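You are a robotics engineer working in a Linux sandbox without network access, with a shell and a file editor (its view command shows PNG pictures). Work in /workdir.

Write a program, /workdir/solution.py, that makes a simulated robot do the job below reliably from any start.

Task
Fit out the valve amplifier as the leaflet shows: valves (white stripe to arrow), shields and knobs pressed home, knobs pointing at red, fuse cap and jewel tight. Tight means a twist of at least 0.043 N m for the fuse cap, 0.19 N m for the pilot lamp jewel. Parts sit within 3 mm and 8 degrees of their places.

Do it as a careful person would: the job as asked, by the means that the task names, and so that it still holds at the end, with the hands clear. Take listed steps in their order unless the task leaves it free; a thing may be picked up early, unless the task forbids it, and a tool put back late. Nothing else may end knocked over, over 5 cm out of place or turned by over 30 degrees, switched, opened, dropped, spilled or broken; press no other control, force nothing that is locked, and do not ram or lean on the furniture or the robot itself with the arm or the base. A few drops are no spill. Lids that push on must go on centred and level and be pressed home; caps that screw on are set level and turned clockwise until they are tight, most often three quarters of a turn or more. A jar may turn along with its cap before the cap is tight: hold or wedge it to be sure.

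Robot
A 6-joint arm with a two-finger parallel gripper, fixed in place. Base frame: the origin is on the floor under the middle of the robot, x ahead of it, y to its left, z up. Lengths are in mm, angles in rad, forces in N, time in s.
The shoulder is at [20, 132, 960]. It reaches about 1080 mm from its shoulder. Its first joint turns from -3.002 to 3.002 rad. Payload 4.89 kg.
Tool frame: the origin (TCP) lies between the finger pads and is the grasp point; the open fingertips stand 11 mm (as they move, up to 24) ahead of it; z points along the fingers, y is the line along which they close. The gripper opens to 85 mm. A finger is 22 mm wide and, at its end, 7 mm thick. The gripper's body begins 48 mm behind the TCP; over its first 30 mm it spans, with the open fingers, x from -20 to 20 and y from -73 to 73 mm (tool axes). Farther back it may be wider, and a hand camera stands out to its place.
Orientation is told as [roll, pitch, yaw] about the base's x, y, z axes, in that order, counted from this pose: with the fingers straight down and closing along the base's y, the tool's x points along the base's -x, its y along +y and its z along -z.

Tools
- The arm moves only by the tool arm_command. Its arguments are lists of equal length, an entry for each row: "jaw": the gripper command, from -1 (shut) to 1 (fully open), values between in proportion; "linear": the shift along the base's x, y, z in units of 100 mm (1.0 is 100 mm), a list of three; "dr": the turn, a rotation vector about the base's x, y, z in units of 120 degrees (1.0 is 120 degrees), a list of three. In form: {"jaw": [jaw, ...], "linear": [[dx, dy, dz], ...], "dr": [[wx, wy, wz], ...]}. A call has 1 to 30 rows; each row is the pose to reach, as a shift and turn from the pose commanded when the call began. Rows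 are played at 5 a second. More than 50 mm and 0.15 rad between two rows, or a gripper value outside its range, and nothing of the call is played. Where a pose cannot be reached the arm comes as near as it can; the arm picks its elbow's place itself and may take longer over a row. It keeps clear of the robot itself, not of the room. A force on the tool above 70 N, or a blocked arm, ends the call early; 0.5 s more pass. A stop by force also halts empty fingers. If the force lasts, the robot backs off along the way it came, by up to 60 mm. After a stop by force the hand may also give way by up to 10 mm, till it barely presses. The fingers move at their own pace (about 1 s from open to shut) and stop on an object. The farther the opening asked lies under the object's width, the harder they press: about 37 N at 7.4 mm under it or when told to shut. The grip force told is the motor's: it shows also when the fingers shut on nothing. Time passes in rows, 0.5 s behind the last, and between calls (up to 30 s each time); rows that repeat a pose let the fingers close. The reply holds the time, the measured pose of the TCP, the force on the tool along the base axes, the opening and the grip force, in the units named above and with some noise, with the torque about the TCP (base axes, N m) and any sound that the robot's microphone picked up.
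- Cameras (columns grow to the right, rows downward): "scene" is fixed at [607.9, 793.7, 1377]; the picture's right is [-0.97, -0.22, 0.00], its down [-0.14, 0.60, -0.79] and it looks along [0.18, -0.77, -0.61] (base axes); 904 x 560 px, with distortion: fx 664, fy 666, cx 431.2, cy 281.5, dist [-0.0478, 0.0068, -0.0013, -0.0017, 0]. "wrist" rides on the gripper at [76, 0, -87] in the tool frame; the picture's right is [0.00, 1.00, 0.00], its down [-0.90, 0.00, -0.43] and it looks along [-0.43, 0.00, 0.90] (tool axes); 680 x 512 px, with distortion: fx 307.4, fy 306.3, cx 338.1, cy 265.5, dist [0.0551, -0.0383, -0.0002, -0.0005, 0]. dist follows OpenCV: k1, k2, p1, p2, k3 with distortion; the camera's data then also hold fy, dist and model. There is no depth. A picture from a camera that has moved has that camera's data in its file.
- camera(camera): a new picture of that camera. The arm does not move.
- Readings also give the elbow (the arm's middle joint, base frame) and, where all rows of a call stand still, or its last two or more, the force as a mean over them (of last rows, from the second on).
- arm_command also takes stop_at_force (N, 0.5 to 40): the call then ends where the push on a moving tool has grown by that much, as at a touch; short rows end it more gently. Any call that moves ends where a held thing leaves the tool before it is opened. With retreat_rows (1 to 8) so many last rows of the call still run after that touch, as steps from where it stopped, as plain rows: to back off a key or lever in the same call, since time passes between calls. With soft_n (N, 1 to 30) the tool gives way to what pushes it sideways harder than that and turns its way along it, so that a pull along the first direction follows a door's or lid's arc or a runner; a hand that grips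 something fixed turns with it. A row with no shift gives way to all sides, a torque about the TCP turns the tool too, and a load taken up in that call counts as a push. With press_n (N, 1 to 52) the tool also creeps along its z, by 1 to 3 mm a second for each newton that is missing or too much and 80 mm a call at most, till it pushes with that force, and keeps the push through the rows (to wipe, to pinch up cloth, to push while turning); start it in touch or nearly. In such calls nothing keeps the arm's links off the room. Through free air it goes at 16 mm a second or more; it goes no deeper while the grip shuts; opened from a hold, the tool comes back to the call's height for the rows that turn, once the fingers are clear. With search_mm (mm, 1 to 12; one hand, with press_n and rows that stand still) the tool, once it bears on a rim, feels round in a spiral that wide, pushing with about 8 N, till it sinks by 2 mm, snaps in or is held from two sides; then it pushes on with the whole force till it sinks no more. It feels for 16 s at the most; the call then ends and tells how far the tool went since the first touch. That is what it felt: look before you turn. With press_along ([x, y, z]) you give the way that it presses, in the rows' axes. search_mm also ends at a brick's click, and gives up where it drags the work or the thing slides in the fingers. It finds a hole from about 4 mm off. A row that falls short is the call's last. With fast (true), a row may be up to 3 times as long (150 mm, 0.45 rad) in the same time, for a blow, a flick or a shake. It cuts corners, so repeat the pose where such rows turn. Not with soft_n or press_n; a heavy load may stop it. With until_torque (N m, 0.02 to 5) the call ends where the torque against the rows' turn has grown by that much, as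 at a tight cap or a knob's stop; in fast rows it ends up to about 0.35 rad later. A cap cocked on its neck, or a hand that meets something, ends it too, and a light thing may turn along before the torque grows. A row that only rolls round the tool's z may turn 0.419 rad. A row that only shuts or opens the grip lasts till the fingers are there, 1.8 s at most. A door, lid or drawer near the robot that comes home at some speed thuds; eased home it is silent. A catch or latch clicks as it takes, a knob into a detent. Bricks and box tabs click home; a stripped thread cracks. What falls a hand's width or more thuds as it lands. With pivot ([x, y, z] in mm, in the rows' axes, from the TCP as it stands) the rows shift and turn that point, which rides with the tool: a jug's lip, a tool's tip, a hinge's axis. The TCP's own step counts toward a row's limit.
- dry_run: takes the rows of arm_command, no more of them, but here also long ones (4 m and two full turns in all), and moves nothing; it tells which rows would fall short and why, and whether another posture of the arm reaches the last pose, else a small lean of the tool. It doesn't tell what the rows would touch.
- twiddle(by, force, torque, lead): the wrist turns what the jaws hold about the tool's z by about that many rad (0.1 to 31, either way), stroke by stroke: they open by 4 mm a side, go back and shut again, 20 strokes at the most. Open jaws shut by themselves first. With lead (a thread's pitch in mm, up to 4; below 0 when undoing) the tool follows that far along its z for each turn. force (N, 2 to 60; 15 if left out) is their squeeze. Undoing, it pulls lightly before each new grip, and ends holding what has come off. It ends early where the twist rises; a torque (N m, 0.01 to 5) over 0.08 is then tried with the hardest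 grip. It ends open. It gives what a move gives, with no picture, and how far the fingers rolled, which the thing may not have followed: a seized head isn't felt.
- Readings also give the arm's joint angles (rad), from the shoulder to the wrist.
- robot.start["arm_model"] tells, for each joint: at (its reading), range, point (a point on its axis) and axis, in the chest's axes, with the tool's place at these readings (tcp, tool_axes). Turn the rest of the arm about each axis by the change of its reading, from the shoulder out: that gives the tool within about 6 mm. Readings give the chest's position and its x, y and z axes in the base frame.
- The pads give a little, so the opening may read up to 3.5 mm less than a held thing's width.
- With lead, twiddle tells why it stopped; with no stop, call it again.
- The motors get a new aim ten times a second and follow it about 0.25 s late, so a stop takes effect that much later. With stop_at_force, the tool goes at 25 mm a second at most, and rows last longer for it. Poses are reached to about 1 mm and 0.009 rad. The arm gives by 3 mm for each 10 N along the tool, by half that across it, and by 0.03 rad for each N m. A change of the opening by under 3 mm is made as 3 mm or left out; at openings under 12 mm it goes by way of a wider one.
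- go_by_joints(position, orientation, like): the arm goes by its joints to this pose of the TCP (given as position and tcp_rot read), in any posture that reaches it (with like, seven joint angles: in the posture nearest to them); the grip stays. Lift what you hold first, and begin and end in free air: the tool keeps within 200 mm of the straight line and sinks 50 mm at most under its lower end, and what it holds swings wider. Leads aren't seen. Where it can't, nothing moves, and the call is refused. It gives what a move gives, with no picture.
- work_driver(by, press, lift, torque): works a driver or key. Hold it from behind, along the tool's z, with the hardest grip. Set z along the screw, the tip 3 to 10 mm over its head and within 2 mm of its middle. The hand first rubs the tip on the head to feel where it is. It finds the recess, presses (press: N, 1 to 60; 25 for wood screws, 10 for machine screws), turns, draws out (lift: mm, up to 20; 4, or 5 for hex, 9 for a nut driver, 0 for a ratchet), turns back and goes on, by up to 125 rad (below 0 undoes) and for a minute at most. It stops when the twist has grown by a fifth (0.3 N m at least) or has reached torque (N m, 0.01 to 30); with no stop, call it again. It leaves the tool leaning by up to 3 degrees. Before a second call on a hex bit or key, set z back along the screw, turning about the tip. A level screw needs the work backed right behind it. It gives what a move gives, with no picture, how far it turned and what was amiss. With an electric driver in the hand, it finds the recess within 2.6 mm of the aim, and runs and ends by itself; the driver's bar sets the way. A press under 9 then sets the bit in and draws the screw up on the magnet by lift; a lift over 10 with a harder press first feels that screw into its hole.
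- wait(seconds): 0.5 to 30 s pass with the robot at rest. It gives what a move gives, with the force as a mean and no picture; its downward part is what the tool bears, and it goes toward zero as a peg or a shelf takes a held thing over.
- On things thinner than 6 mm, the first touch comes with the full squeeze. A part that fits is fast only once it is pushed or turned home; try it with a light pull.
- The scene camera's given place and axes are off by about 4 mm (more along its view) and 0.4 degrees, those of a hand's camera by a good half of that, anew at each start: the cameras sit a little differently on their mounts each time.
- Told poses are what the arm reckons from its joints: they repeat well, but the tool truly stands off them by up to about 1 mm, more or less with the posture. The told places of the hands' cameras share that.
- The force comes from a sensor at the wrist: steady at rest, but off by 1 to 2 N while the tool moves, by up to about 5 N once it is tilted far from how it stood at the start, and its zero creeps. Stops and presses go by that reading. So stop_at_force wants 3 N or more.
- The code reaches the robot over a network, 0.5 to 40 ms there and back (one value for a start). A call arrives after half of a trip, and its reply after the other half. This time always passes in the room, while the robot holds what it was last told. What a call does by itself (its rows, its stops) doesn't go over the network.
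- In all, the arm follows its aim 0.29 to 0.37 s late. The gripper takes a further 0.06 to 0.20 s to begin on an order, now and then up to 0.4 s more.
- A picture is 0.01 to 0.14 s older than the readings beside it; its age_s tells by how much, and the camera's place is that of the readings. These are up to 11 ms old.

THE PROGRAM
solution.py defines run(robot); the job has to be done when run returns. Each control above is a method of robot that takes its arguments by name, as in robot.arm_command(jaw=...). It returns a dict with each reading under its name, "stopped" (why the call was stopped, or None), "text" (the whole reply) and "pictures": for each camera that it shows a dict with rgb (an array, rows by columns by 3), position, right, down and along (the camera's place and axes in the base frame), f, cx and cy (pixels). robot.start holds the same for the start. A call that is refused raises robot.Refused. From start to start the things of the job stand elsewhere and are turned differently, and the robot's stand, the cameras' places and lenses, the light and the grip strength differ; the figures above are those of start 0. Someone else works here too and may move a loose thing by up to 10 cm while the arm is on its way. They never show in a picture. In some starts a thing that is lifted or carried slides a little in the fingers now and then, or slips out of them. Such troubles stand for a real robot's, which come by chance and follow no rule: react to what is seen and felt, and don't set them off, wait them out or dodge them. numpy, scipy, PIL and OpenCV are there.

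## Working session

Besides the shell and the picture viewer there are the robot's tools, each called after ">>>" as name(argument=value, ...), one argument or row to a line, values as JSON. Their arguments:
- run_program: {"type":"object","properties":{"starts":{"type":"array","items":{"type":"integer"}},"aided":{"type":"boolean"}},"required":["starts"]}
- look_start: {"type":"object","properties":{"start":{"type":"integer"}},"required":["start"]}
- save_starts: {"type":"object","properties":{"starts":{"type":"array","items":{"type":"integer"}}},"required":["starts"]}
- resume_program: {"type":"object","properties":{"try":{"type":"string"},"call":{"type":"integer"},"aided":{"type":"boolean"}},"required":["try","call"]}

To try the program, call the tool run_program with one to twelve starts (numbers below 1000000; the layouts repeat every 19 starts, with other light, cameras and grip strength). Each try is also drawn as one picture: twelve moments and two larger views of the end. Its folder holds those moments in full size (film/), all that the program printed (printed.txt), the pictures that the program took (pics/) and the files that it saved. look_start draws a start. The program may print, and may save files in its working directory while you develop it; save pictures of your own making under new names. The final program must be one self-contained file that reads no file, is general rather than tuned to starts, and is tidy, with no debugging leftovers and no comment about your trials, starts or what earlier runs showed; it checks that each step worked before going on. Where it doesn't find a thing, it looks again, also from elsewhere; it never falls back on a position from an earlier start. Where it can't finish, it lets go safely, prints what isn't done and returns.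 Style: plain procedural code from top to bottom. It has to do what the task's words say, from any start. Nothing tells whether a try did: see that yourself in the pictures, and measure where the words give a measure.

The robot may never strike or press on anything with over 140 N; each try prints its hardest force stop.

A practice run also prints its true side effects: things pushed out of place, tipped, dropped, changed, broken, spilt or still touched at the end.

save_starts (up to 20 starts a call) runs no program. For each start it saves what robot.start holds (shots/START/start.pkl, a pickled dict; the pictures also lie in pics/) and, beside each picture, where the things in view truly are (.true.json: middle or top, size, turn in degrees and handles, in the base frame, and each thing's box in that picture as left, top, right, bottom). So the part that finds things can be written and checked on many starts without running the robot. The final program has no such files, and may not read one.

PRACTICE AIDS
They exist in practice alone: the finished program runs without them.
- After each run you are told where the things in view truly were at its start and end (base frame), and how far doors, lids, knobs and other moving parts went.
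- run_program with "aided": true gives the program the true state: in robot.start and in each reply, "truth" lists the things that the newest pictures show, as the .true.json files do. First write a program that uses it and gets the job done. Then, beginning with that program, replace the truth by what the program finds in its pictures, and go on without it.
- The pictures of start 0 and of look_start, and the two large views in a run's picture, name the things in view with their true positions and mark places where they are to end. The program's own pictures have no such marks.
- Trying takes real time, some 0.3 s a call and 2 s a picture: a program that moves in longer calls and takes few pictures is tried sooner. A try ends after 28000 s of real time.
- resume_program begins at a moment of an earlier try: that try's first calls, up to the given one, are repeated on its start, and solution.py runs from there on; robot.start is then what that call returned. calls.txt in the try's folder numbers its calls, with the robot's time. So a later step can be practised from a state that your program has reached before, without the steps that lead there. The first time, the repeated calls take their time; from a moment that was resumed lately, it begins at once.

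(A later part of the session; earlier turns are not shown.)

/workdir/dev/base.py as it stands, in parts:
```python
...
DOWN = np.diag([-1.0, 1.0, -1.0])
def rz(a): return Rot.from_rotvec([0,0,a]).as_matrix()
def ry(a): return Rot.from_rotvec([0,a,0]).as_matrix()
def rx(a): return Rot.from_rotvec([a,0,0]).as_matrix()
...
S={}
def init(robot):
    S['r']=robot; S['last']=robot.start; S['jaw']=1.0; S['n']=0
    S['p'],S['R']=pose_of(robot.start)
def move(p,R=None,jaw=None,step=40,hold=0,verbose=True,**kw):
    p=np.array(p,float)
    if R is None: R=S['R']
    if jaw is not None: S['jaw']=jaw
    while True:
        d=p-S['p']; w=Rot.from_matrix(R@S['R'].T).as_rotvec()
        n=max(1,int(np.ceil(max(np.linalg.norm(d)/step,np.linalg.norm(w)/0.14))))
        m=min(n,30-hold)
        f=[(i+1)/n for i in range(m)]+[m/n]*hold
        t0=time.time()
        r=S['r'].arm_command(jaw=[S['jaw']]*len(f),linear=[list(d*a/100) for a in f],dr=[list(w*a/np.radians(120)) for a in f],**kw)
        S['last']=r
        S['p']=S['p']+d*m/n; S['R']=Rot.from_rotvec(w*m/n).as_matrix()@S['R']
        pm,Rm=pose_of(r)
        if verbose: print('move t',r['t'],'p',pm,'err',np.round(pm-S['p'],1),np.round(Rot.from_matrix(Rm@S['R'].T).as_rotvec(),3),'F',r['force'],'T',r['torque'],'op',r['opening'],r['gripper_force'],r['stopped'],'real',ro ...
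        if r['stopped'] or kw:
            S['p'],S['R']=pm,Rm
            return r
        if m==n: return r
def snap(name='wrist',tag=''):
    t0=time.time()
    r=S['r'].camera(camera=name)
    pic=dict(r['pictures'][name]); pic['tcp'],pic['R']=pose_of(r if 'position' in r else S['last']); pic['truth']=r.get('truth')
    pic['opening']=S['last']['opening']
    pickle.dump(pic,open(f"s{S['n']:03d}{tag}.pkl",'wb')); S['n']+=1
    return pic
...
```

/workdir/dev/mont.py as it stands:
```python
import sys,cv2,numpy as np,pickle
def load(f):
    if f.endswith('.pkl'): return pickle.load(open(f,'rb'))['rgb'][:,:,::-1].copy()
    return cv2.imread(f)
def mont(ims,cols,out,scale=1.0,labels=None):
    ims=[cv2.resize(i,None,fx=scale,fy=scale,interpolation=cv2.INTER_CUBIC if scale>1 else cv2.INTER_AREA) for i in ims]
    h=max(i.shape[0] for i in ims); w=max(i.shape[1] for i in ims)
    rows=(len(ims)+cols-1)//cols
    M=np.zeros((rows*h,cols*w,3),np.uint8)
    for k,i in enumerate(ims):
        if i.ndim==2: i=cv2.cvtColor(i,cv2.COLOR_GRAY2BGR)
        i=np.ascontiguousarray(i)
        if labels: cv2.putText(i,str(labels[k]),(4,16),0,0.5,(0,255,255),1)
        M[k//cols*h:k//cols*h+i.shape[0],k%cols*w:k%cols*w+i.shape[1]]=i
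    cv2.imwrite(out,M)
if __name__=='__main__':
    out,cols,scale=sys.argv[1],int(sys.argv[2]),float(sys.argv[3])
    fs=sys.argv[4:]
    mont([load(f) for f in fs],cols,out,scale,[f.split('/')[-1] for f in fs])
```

View /workdir/v/a.png

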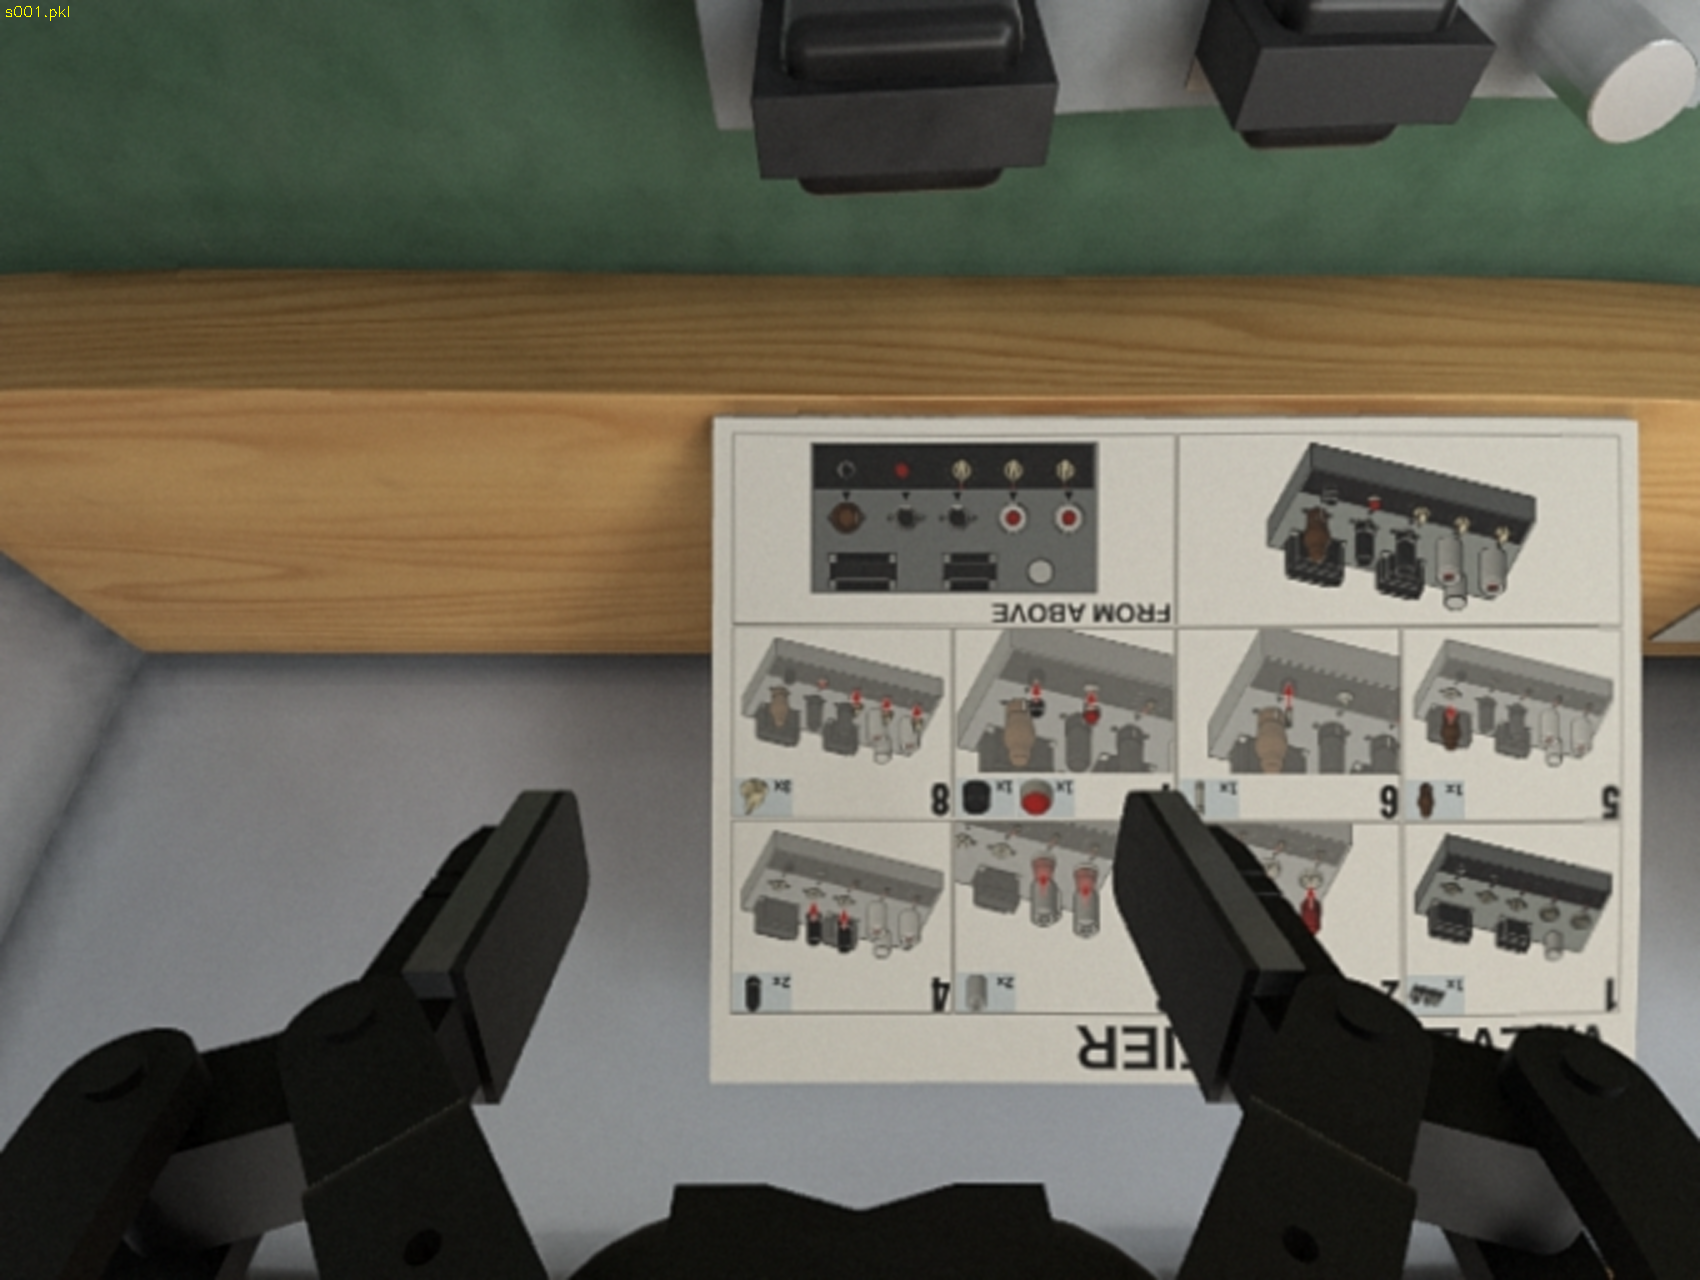

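View /workdir/v/b.png

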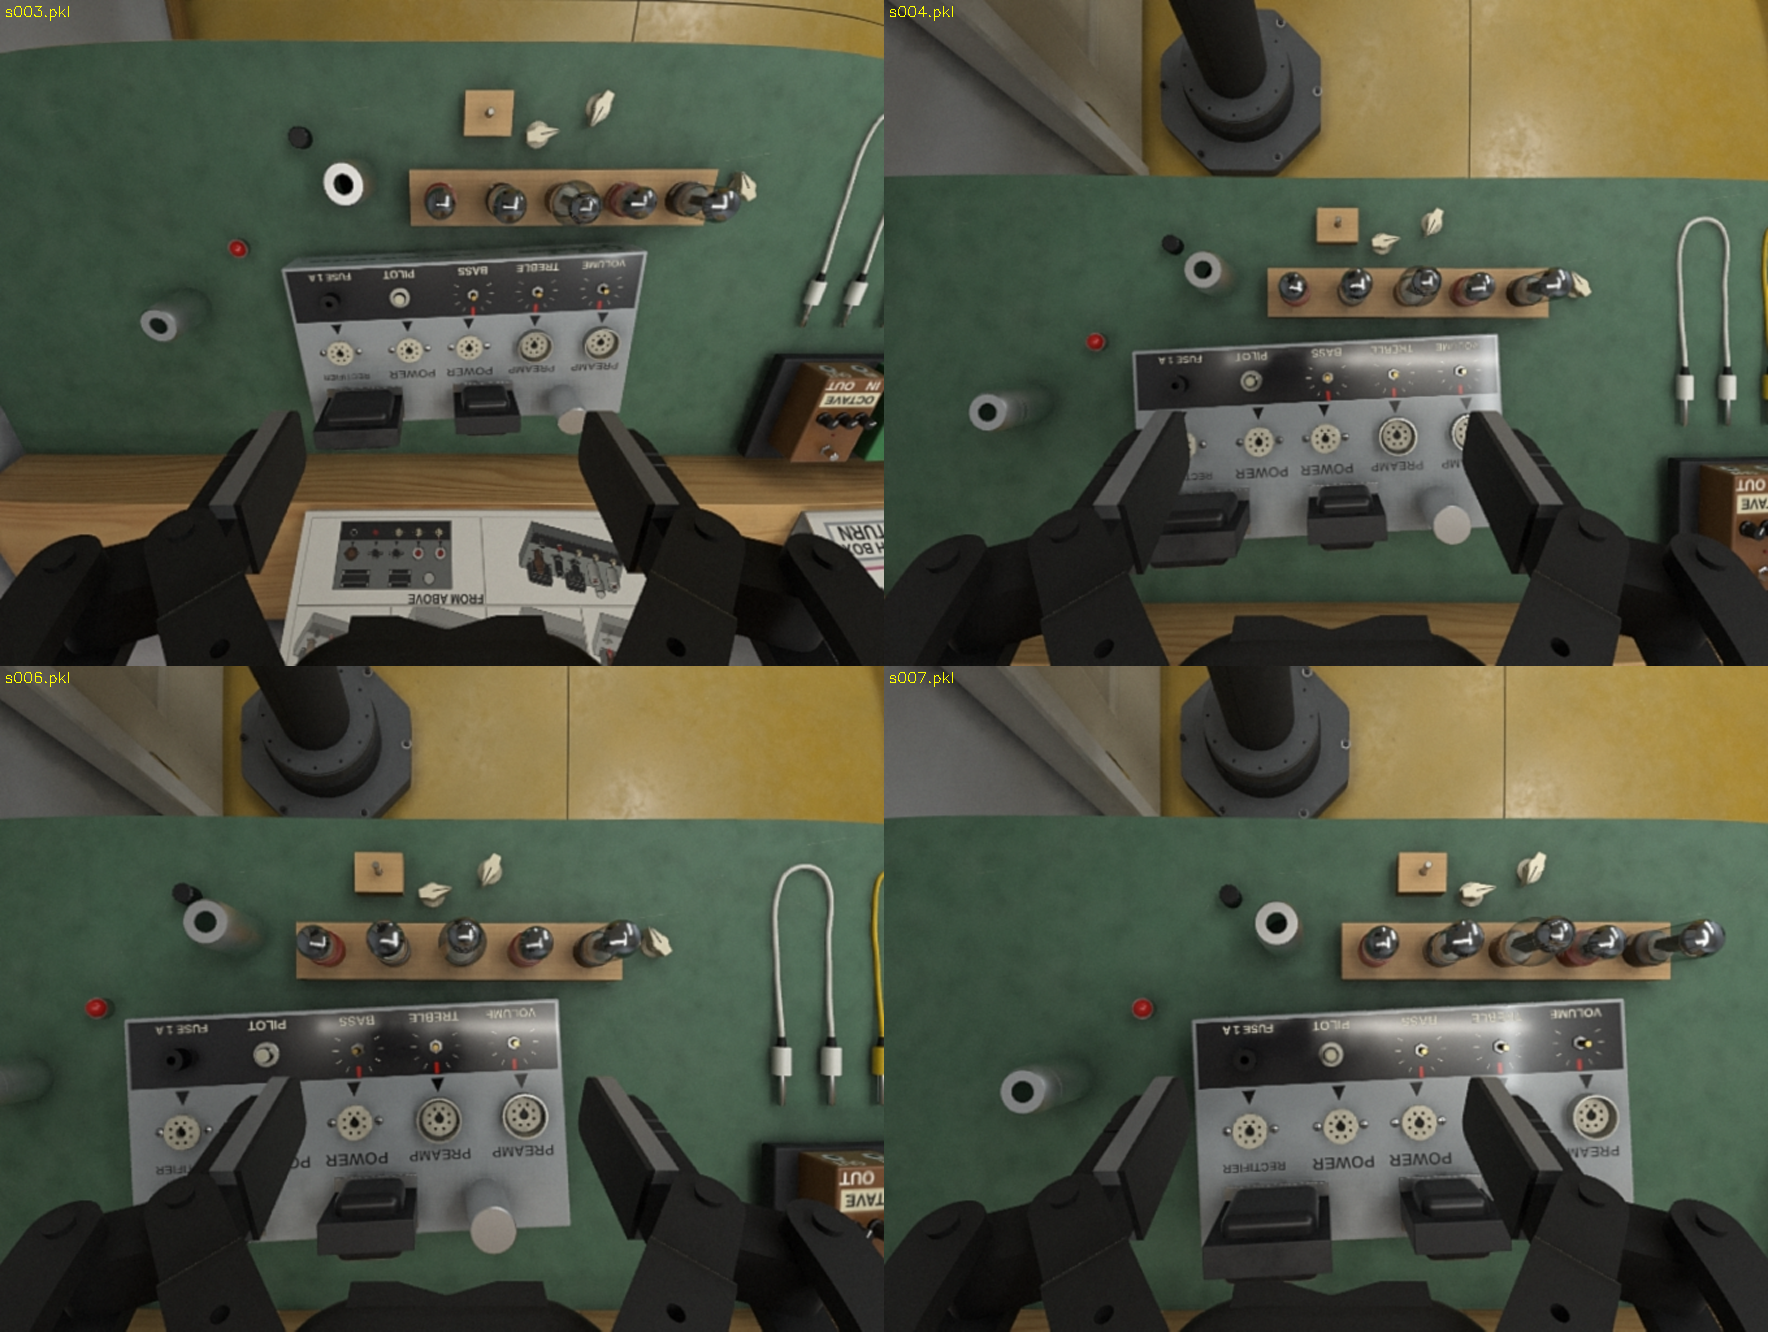

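View /workdir/runs/002_start4/film.png

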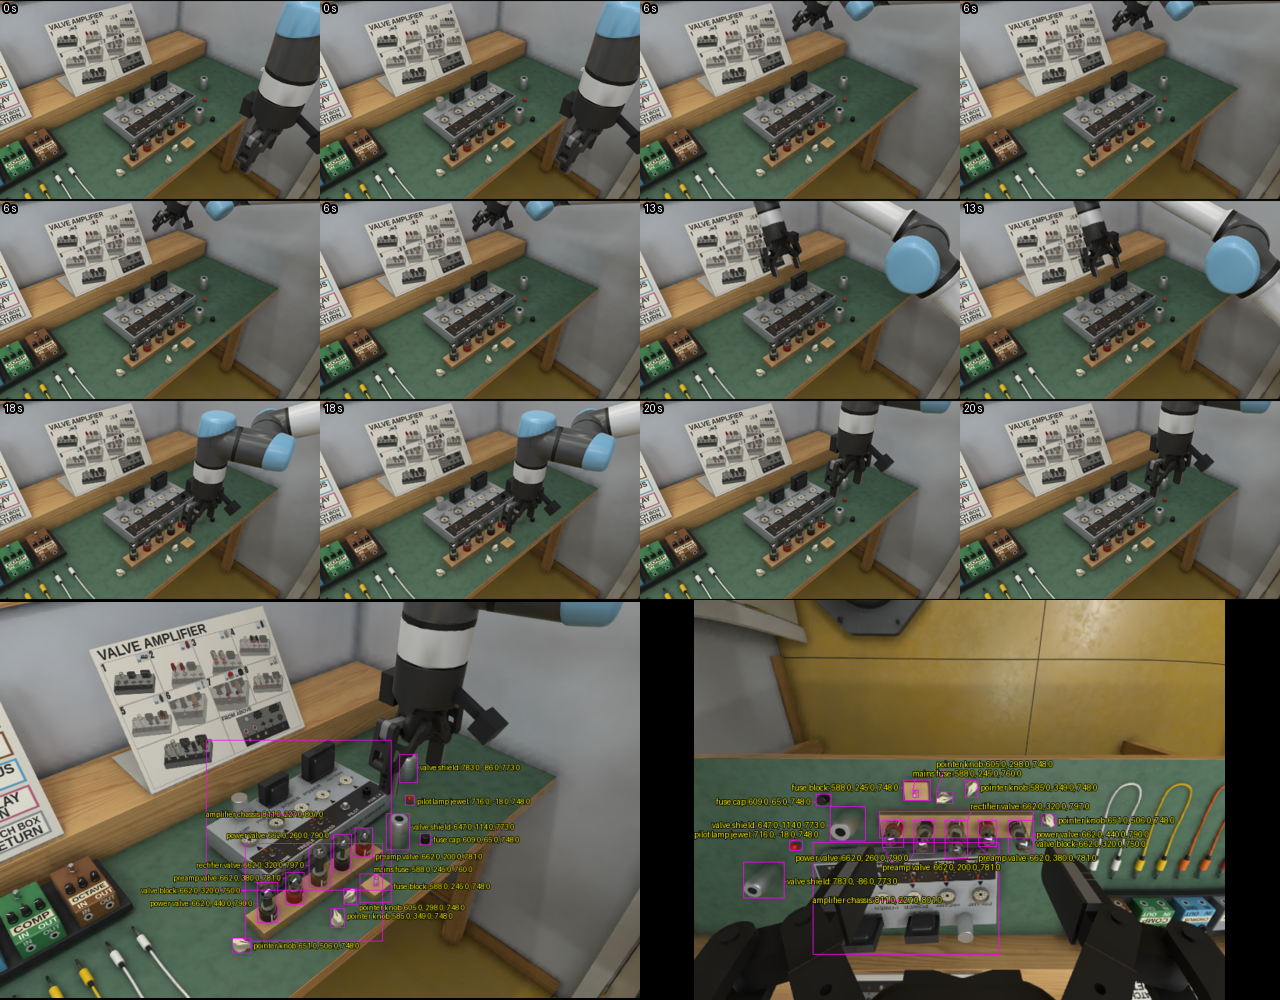

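```bash
cd /workdir; cat >> dev/base.py <<'EOF'
def ik(p,R):
    W=np.array(p,float)-242*R[:,2]-[60,0,960]
    rho=np.hypot(W[0],W[1])
    q1=np.arctan2(W[1],W[0])-np.arcsin(134/rho)
    u=np.array([np.cos(q1),np.sin(q1),0]); v=np.array([-u[1],u[0],0])
    a=np.cross(v,R[:,2]); s=np.linalg.norm(a); a/=s
    q5=np.arctan2(s,R[:,2]@v)
    J=W+100*a; r,z=J@u,J[2]; d=np.hypot(r,z)
    q6=np.arctan2(np.cross(a,R[:,0])@R[:,2],a@R[:,0])
    c=(d*d-425**2-392**2)/(2*425*392)
    q3=np.arccos(np.clip(c,-1,1)); q2=np.arctan2(r,z)-np.arctan2(392*np.sin(q3),425+392*np.cos(q3))
    q4=q2+q3-np.arctan2(a[2],-a@u)
    return np.array([q1,q2,q3,q4,q5,q6]),817-d
EOF
python3 -c "
exec(open('dev/base.py').read())
import json
print(ik([497.2,322.4,1088.9],Rot.from_euler('xyz',[0.001,-0.005,0.002]).as_matrix()@DOWN))
for s in range(19):
    t=json.load(open(f'shots/{s}/pics/000_scene.true.json'))['things']
    c=t[0]; Rc=rz(np.radians(c['yaw'])); o=np.array(c['centre'][:2]+[0])
    out=[]
    for n,l in dict(pre=(-142,0,880),rec=(138,0,900),vol=(-138,-62,830),fuse=(138,-62,850)).items():
        out.append((n,round(ik(o+Rc@np.array(l,float),DOWN)[1])))
    parts=[(x['name'],round(ik(np.array(x['centre'])+[0,0,40],DOWN)[1])) for x in t[1:]]
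    print(s,c['centre'][:2],c['yaw'],out,[p for p in parts if p[1]<40])
"

```

```text
(array([0.38658629, 0.08688066, 1.61953805, 1.71142865, 1.57174524,
       0.38458142]), np.float64(253.03662459068858))
0 [856.0, 202.0] 87.0 [('pre', 119), ('rec', 34), ('vol', 66), ('fuse', -12)] []
1 [950.0, 146.0] -95.0 [('pre', -36), ('rec', 28), ('vol', 31), ('fuse', 99)] [('power valve', 18)]
2 [902.0, 35.0] -85.0 [('pre', 62), ('rec', 46), ('vol', 133), ('fuse', 116)] []
3 [752.0, -363.0] -135.0 [('pre', 75), ('rec', 152), ('vol', 141), ('fuse', 225)] []
4 [811.0, 227.0] -87.0 [('pre', 80), ('rec', 140), ('vol', 147), ('fuse', 214)] []
5 [843.0, -137.0] 81.0 [('pre', 100), ('rec', 100), ('vol', 49), ('fuse', 50)] []
6 [927.0, 247.0] -88.0 [('pre', -35), ('rec', 27), ('vol', 32), ('fuse', 99)] [('pointer knob', 20)]
7 [918.0, 264.0] 95.0 [('pre', 31), ('rec', -30), ('vol', -22), ('fuse', -78)] []
8 [692.0, -544.0] -144.0 [('pre', 33), ('rec', 92), ('vol', 100), ('fuse', 164)] []
9 [897.0, 35.0] 81.0 [('pre', 88), ('rec', 30), ('vol', 36), ('fuse', -18)] []
10 [985.0, 148.0] 90.0 [('pre', -14), ('rec', -61), ('vol', -68), ('fuse', -111)] [('preamp valve', 12), ('pointer knob', 24)]
11 [931.0, 341.0] 87.0 [('pre', 24), ('rec', -93), ('vol', -28), ('fuse', -137)] []
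12 [794.0, 271.0] 87.0 [('pre', 171), ('rec', 59), ('vol', 120), ('fuse', 16)] []
13 [923.0, 206.0] -95.0 [('pre', -31), ('rec', 52), ('vol', 34), ('fuse', 123)] [('power valve', -24), ('pointer knob', 31)]
14 [878.0, 291.0] 94.0 [('pre', 69), ('rec', -8), ('vol', 16), ('fuse', -56)] [('power valve', 32)]
15 [808.0, 172.0] -84.0 [('pre', 112), ('rec', 141), ('vol', 182), ('fuse', 214)] []
16 [937.0, 299.0] -86.0 [('pre', -61), ('rec', 5), ('vol', 5), ('fuse', 76)] []
17 [831.0, 330.0] 92.0 [('pre', 111), ('rec', 9), ('vol', 59), ('fuse', -36)] []
18 [888.0, 7.0] -90.0 [('pre', 69), ('rec', 67), ('vol', 140), ('fuse', 139)] []
```

```bash
cd /workdir; python3 - <<'EOF'
s=open('dev/base.py').read()
s=s.replace("""        if r['stopped'] or kw:
""","""        if 'short' in r['text'] or kw or r['stopped']: print('   TEXT', extra(r))
        if r['stopped'] or kw or 'short' in r['text']:
""")
s+='''
def extra(r):
    skip=('t:','position','tcp_rot','force:','torque:','opening','gripper_force','joint','elbow','chest')
    return ' | '.join(l for l in r['text'].split('\\n') if not l.startswith(skip))
def truth(name,r=None):
    return [t for t in (r or S['last'])['truth'] if name in t['name']]
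def jaw_of(w): return w/85*2-1
def grip(w):
    S['jaw']=jaw_of(w)
    r=S['r'].arm_command(jaw=[S['jaw']],linear=[[0,0,0]],dr=[[0,0,0]]); S['last']=r
    print('grip',w,'t',r['t'],'op',r['opening'],r['gripper_force'],'F',r['force'],'T',r['torque'],r['position'],extra(r))
    return r
'''
open('dev/base.py','w').write(s)
EOF
cat dev/base.py > solution.py; cat >> solution.py <<'EOF'
def run(robot):
    init(robot)
    move([600,250,1000],DOWN)
    for y in (340,227,110):
        move([790,y,900],DOWN,hold=1); snap()
    move([790,130,900],rz(-1.57)@DOWN,hold=1); snap()
    move([790,330,900],rz(-1.57)@DOWN,hold=1); snap()
    move([790,330,900],rz(1.57)@DOWN,hold=1); snap()
    move([790,130,900],rz(1.57)@DOWN,hold=1); snap()
    move([770,130,900],rz(3.0)@DOWN,hold=1); snap()
    move([770,330,900],rz(3.0)@DOWN,hold=1); snap()
    move([770,330,900],rz(1.5)@DOWN)
    move([790,335,900],DOWN)
    move([790,335,830],DOWN,hold=1); snap()
    move([795,125,835],DOWN,hold=1); snap()
    move([795,125,900],DOWN)
    for w in (60,40,30,20,10,0,85):
        grip(w); snap()
    move([690,320,900],DOWN,hold=1); snap()
    move([610,320,900],DOWN)
    move([605,325,790],DOWN,hold=1); snap()
    move([605,245,800],DOWN,hold=1); snap()
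    move([605,245,810],ry(-0.7)@DOWN,hold=1); snap()
    move([605,350,810],ry(-0.7)@DOWN,hold=1); snap()
    move([585,325,785],ry(-0.7)@DOWN,hold=1); snap()
    move([585,325,880],ry(-0.7)@DOWN)
    move([595,80,880],ry(-0.7)@DOWN)
    move([595,80,785],ry(-0.7)@DOWN,hold=1); snap()
    move([595,80,880],ry(-0.7)@DOWN)
    move([705,-18,880],ry(-0.7)@DOWN)
    move([705,-18,780],ry(-0.7)@DOWN,hold=1); snap()
    move([725,-18,785],DOWN,hold=1); snap()
    move([725,-18,900],DOWN)
    move([800,-86,840],DOWN,hold=1); snap()
    move([725,-18,1000],DOWN,hold=1); snap('scene')
    move([500,300,1000],DOWN,hold=1); snap('scene')
    move([500,300,1000],rz(1.9)@DOWN,hold=1); snap('scene')
    move([500,300,1000],rz(0.5)@rx(-0.6)@DOWN,hold=1); snap('scene')
EOF
```

```text
(no output)
```

>>> run_program(
  starts=[4],
  aided=true,
)

```text
start 4: the program ran to its end; ended at 82 s after 74 calls; force stops 0; side effects: none; picture: runs/003_start4/film.png
truly, at the start (base frame, mm): amplifier chassis middle [811.0, 227.0, 801.0], turned -87.0 degrees; mains fuse middle [588.0, 245.0, 760.0], turned -90.0 degrees; preamp valve middle [662.0, 380.0, 781.0], turned -65.0 degrees; preamp valve middle [662.0, 200.0, 781.0], turned -125.0 degrees; valve shield middle [647.0, 114.0, 773.0], turned -95.0 degrees; valve shield middle [783.0, -86.0, 773.0], turned -99.0 degrees; power valve middle [662.0, 440.0, 790.0], turned -105.0 degrees; power valve middle [662.0, 260.0, 790.0], turned -50.0 degrees; rectifier valve middle [662.0, 320.0, 797.0], turned -115.0 degrees; fuse cap middle [609.0, 65.0, 748.0], turned -89.0 degrees; pilot lamp jewel middle [716.0, -18.0, 748.0], turned 80.0 degrees; pointer knob middle [651.0, 506.0, 748.0], turned 126.0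 degrees; pointer knob middle [585.0, 349.0, 748.0], turned -116.0 degrees; pointer knob middle [605.0, 298.0, 748.0], turned 10.0 degrees; fuse block middle [588.0, 245.0, 748.0], turned -90.0 degrees
truly, at the end (base frame, mm): amplifier chassis middle [811.0, 227.0, 801.0], turned -87.0 degrees; mains fuse middle [588.0, 245.0, 760.0], turned -90.0 degrees; preamp valve middle [662.0, 380.0, 781.0], turned -65.0 degrees; preamp valve middle [662.0, 200.0, 781.0], turned -125.0 degrees; valve shield middle [647.0, 114.0, 773.0], turned -95.0 degrees; valve shield middle [783.0, -86.0, 773.0], turned -99.0 degrees; power valve middle [662.0, 440.0, 790.0], turned -105.0 degrees; power valve middle [662.0, 260.0, 790.0], turned -50.0 degrees; rectifier valve middle [662.0, 320.0, 797.0], turned -115.0 degrees; fuse cap middle [609.0, 65.0, 748.0], turned -89.0 degrees; pilot lamp jewel middle [716.0, -18.0, 748.0], turned 80.0 degrees; pointer knob middle [651.0, 506.0, 748.0], turned 126.0 degrees; pointer knob middle [585.0, 349.0, 748.0], turned -116.0 degrees; pointer knob middle [605.0, 298.0, 748.0], turned 10.0 degrees; fuse block middle [588.0, 245.0, 748.0], turned -90.0 degrees; valve block middle [662.0, 320.0, 750.0], turned -90.0 degrees
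.07, 0.0] op 85.3 0.0 None real 1.1
move t 52.0 p [605.8 244.8 800.3] err [ 0.8 -0.2  0.3] [-0.002  0.002  0.002] F [0.2, 0.8, -0.1] T [-0.13, 0.05, 0.0] op 85.3 0.0 None real 0.8
move t 53.8 p [605.2 245.3 809.9] err [ 0.2  0.3 -0.1] [-0.002 -0.     0.005] F [-1.9, -0.6, -0.8] T [0.08, -0.21, 0.12] op 85.0 0.0 None real 0.7
move t 55.3 p [604.7 350.6 810.2] err [-0.3  0.6  0.2] [-0.004 -0.     0.006] F [-2.0, -1.1, -0.4] T [0.11, -0.18, 0.13] op 85.3 0.1 None real 0.6
move t 56.6 p [585.2 325.  785.1] err [0.2 0.  0.1] [-0.002 -0.     0.005] F [-2.5, -0.3, -0.7] T [0.04, -0.25, 0.06] op 85.3 0.1 None real 0.5
move t 57.9 p [584.8 324.5 880.2] err [-0.2 -0.5  0.2] [-0.003  0.002  0.004] F [-1.7, -1.0, -1.3] T [0.11, -0.22, 0.13] op 85.3 0.0 None real 0.5
move t 59.9 p [594.8  80.  880.3] err [-0.2  0.   0.3] [-0.    -0.001 -0.   ] F [-1.8, -0.1, -0.8] T [0.0, -0.17, 0.02] op 85.3 0.0 None real 0.8
move t 61.3 p [595.   80.  784.7] err [ 0.   0.  -0.3] [-0.002 -0.    -0.001] F [-2.0, -0.8, 0.0] T [0.09, -0.13, 0.13] op 85.0 0.1 None real 0.6
move t 62.6 p [594.9  80.6 880.6] err [-0.1  0.6  0.6] [-0.002 -0.    -0.001] F [-2.3, -0.6, -1.1] T [0.06, -0.26, 0.07] op 85.3 0.2 None real 0.5
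move t 64.0 p [704.8 -18.4 879.6] err [-0.2 -0.4 -0.4] [0.    0.002 0.   ] F [-1.9, 0.2, -0.5] T [-0.04, -0.18, 0.03] op 85.3 0.1 None real 0.6
move t 65.5 p [704.8 -18.1 779.8] err [-0.2 -0.1 -0.2] [-0.002 -0.    -0.001] F [-2.5, 0.2, -0.7] T [-0.02, -0.25, 0.04] op 85.0 0.0 None real 0.5
move t 67.3 p [724.8 -18.4 785. ] err [-0.2 -0.4  0. ] [-0.  0.  0.] F [-0.2, 0.1, -0.4] T [-0.01, -0.02, 0.02] op 85.3 0.1 None real 0.7
move t 68.6 p [724.7 -17.7 900.1] err [-0.3  0.3  0.1] [-0.    -0.002 -0.   ] F [-0.1, -0.2, 0.0] T [0.04, 0.01, 0.0] op 85.0 0.0 None real 0.7
move t 70.0 p [800.4 -86.6 839.7] err [ 0.4 -0.6 -0.3] [0. 0. 0.] F [0.0, -0.1, 0.1] T [0.0, 0.01, -0.01] op 85.3 0.1 None real 0.6
move t 71.9 p [ 725.1  -17.3 1000.3] err [0.1 0.7 0.3] [-0.    -0.002 -0.   ] F [-0.3, 0.1, -1.2] T [-0.03, -0.05, -0.01] op 85.3 0.1 None real 0.7
move t 74.8 p [499.8 299.7 999.8] err [-0.2 -0.3 -0.2] [-0.    -0.002 -0.   ] F [-0.5, 0.3, -0.7] T [-0.03, -0.05, -0.01] op 85.3 0.1 None real 1.0
move t 78.5 p [499.7 300.2 999.9] err [-0.3  0.2 -0.1] [ 0.001  0.003 -0.001] F [-0.3, 0.2, -0.8] T [-0.02, -0.06, 0.0] op 85.3 0.0 None real 1.2
move t 81.6 p [ 499.8  300.3 1000.4] err [-0.2  0.3  0.4] [-0.003  0.001  0.001] F [-1.4, -1.5, -1.5] T [0.03, -0.2, 0.16] op 85.3 0.1 None real 1.1
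```

```bash
cd /workdir; R=runs/003_start4; head -26 $R/printed.txt | cut -c1-200; python3 dev/mont.py v/a.png 2 1.4 $R/s00{1,7,9}.pkl $R/s010.pkl; python3 dev/mont.py v/b.png 2 1.4 $R/s0{18,19,21,22}.pkl;  python3 dev/mont.py v/c.png 2 1.4 $R/s0{23,24,25,27}.pkl
```

```text
move t 3.3 p [599.2 250.7 999.5] err [-0.8  0.7 -0.5] [0.    0.    0.002] F [-0.3, 0.3, -0.8] T [-0.06, -0.04, 0.0] op 85.3 0.0 None real 1.2
move t 6.2 p [790.1 340.1 900. ] err [0.1 0.1 0. ] [0. 0. 0.] F [0.1, -0.1, -0.4] T [0.0, 0.02, -0.03] op 85.3 0.0 None real 1.0
move t 7.6 p [790.4 227.  899.7] err [ 0.4  0.  -0.3] [0.001 0.    0.   ] F [0.1, 0.0, 0.1] T [0.01, 0.03, 0.0] op 85.3 0.1 None real 0.7
move t 9.1 p [790.1 109.6 900.1] err [ 0.1 -0.4  0.1] [0.001 0.    0.   ] F [0.1, 0.1, 0.0] T [-0.01, 0.03, 0.0] op 85.3 0.2 None real 0.6
move t 12.4 p [789.9 130.  899.8] err [-0.1  0.  -0.2] [-0.002  0.003  0.006] F [0.1, -0.2, -0.2] T [0.04, -0.01, 0.0] op 85.3 0.0 None real 1.2
move t 14.3 p [790.2 330.1 900. ] err [0.2 0.1 0. ] [ 0.     0.    -0.003] F [0.4, -0.2, -1.0] T [0.04, 0.06, -0.01] op 85.3 0.0 None real 0.7
move t 19.7 p [790.4 330.5 900.5] err [0.4 0.5 0.5] [0.002 0.005 0.001] F [0.1, -0.4, -0.4] T [0.04, 0.0, -0.01] op 85.3 0.1 None real 2.0
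move t 21.6 p [790.1 129.8 899.8] err [ 0.1 -0.2 -0.2] [0.002 0.003 0.001] F [0.2, 0.2, -0.5] T [-0.02, 0.05, 0.0] op 85.3 0.0 None real 1.1
move t 24.7 p [770. 130. 900.] err [0. 0. 0.] [-0.002 -0.002 -0.001] F [0.0, 0.2, -0.5] T [0.0, 0.0, 0.02] op 85.3 0.1 None real 1.6
move t 26.6 p [769.7 329.9 899.5] err [-0.3 -0.1 -0.5] [-0.004  0.001 -0.003] F [0.5, 0.0, 0.0] T [0.0, 0.07, 0.0] op 85.3 0.1 None real 0.7
move t 29.4 p [769.8 330.  900.4] err [-0.2  0.   0.4] [0.    0.    0.003] F [0.1, -0.1, -0.6] T [0.02, 0.0, 0.0] op 85.3 0.0 None real 1.2
move t 32.3 p [790.3 335.3 900.2] err [0.3 0.3 0.2] [-0.002  0.002  0.   ] F [-0.9, 0.2, -0.7] T [-0.04, -0.13, -0.01] op 85.3 0.1 None real 1.1
move t 33.5 p [789.9 334.7 829.8] err [-0.1 -0.3 -0.2] [-0.001  0.002  0.003] F [0.1, -0.3, -0.5] T [0.05, 0.03, 0.0] op 85.3 0.0 None real 1.0
move t 35.6 p [794.7 124.7 834.9] err [-0.3 -0.3 -0.1] [-0.001  0.002  0.002] F [0.1, 0.1, -0.3] T [-0.02, 0.03, 0.0] op 85.3 0.1 None real 0.9
move t 36.8 p [795.  124.9 899.9] err [ 0.  -0.1 -0.1] [-0.001  0.002  0.003] F [-0.1, 0.0, -0.4] T [0.0, -0.02, 0.0] op 85.3 0.0 None real 0.4
grip 60 t 38.0 op 60.5 0.0 F [0.0, 0.1, -0.3] T [-0.01, -0.01, 0.0] [795.0, 125.0, 899.8] mean force: [-0.14, 0.19, -0.27]
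grip 40 t 39.3 op 40.3 0.0 F [-0.3, 0.1, -0.3] T [-0.01, -0.05, 0.0] [795.0, 125.0, 899.8] mean force: [-0.13, 0.21, -0.26]
grip 30 t 40.6 op 30.2 0.1 F [-0.1, 0.3, -0.2] T [-0.04, -0.03, 0.0] [795.0, 125.0, 899.8] mean force: [-0.18, 0.19, -0.28]
grip 20 t 41.7 op 20.5 0.1 F [-0.2, 0.2, -0.4] T [-0.03, -0.03, 0.0] [795.0, 125.0, 899.8] mean force: [-0.18, 0.22, -0.3]
grip 10 t 42.9 op 10.4 0.0 F [-0.3, 0.1, -0.4] T [0.0, -0.04, 0.01] [795.0, 125.0, 899.8] mean force: [-0.2, 0.23, -0.31]
grip 0 t 44.0 op 0.0 24.6 F [-0.1, 0.1, -0.3] T [0.0, -0.02, 0.0] [795.0, 124.9, 899.8] mean force: [-0.15, 0.23, -0.3]
grip 85 t 45.9 op 85.0 0.1 F [0.0, 0.0, -0.4] T [0.0, -0.01, 0.0] [795.0, 125.0, 899.8] mean force: [-0.13, 0.23, -0.29]
move t 48.0 p [690.2 320.2 899.9] err [ 0.2  0.2 -0.1] [-0.003  0.002  0.003] F [0.0, 0.0, -0.3] T [-0.01, -0.01, 0.02] op 85.3 0.1 None real 0.8
move t 49.0 p [609.8 319.6 899.8] err [-0.2 -0.4 -0.2] [-0.002 -0.002  0.003] F [-0.1, -0.3, -0.5] T [0.07, 0.01, -0.01] op 85.0 0.0 None real 0.5
move t 50.5 p [605.1 325.  790.1] err [0.1 0.  0.1] [-0.002  0.002  0.003] F [0.4, 0.3, -0.5] T [-0.03, 0.07, 0.0] op 85.3 0.0 None real 1.1
move t 52.0 p [605.8 244.8 800.3] err [ 0.8 -0.2  0.3] [-0.002  0.002  0.002] F [0.2, 0.8, -0.1] T [-0.13, 0.05, 0.0] op 85.3 0.0 None real 0.8
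```

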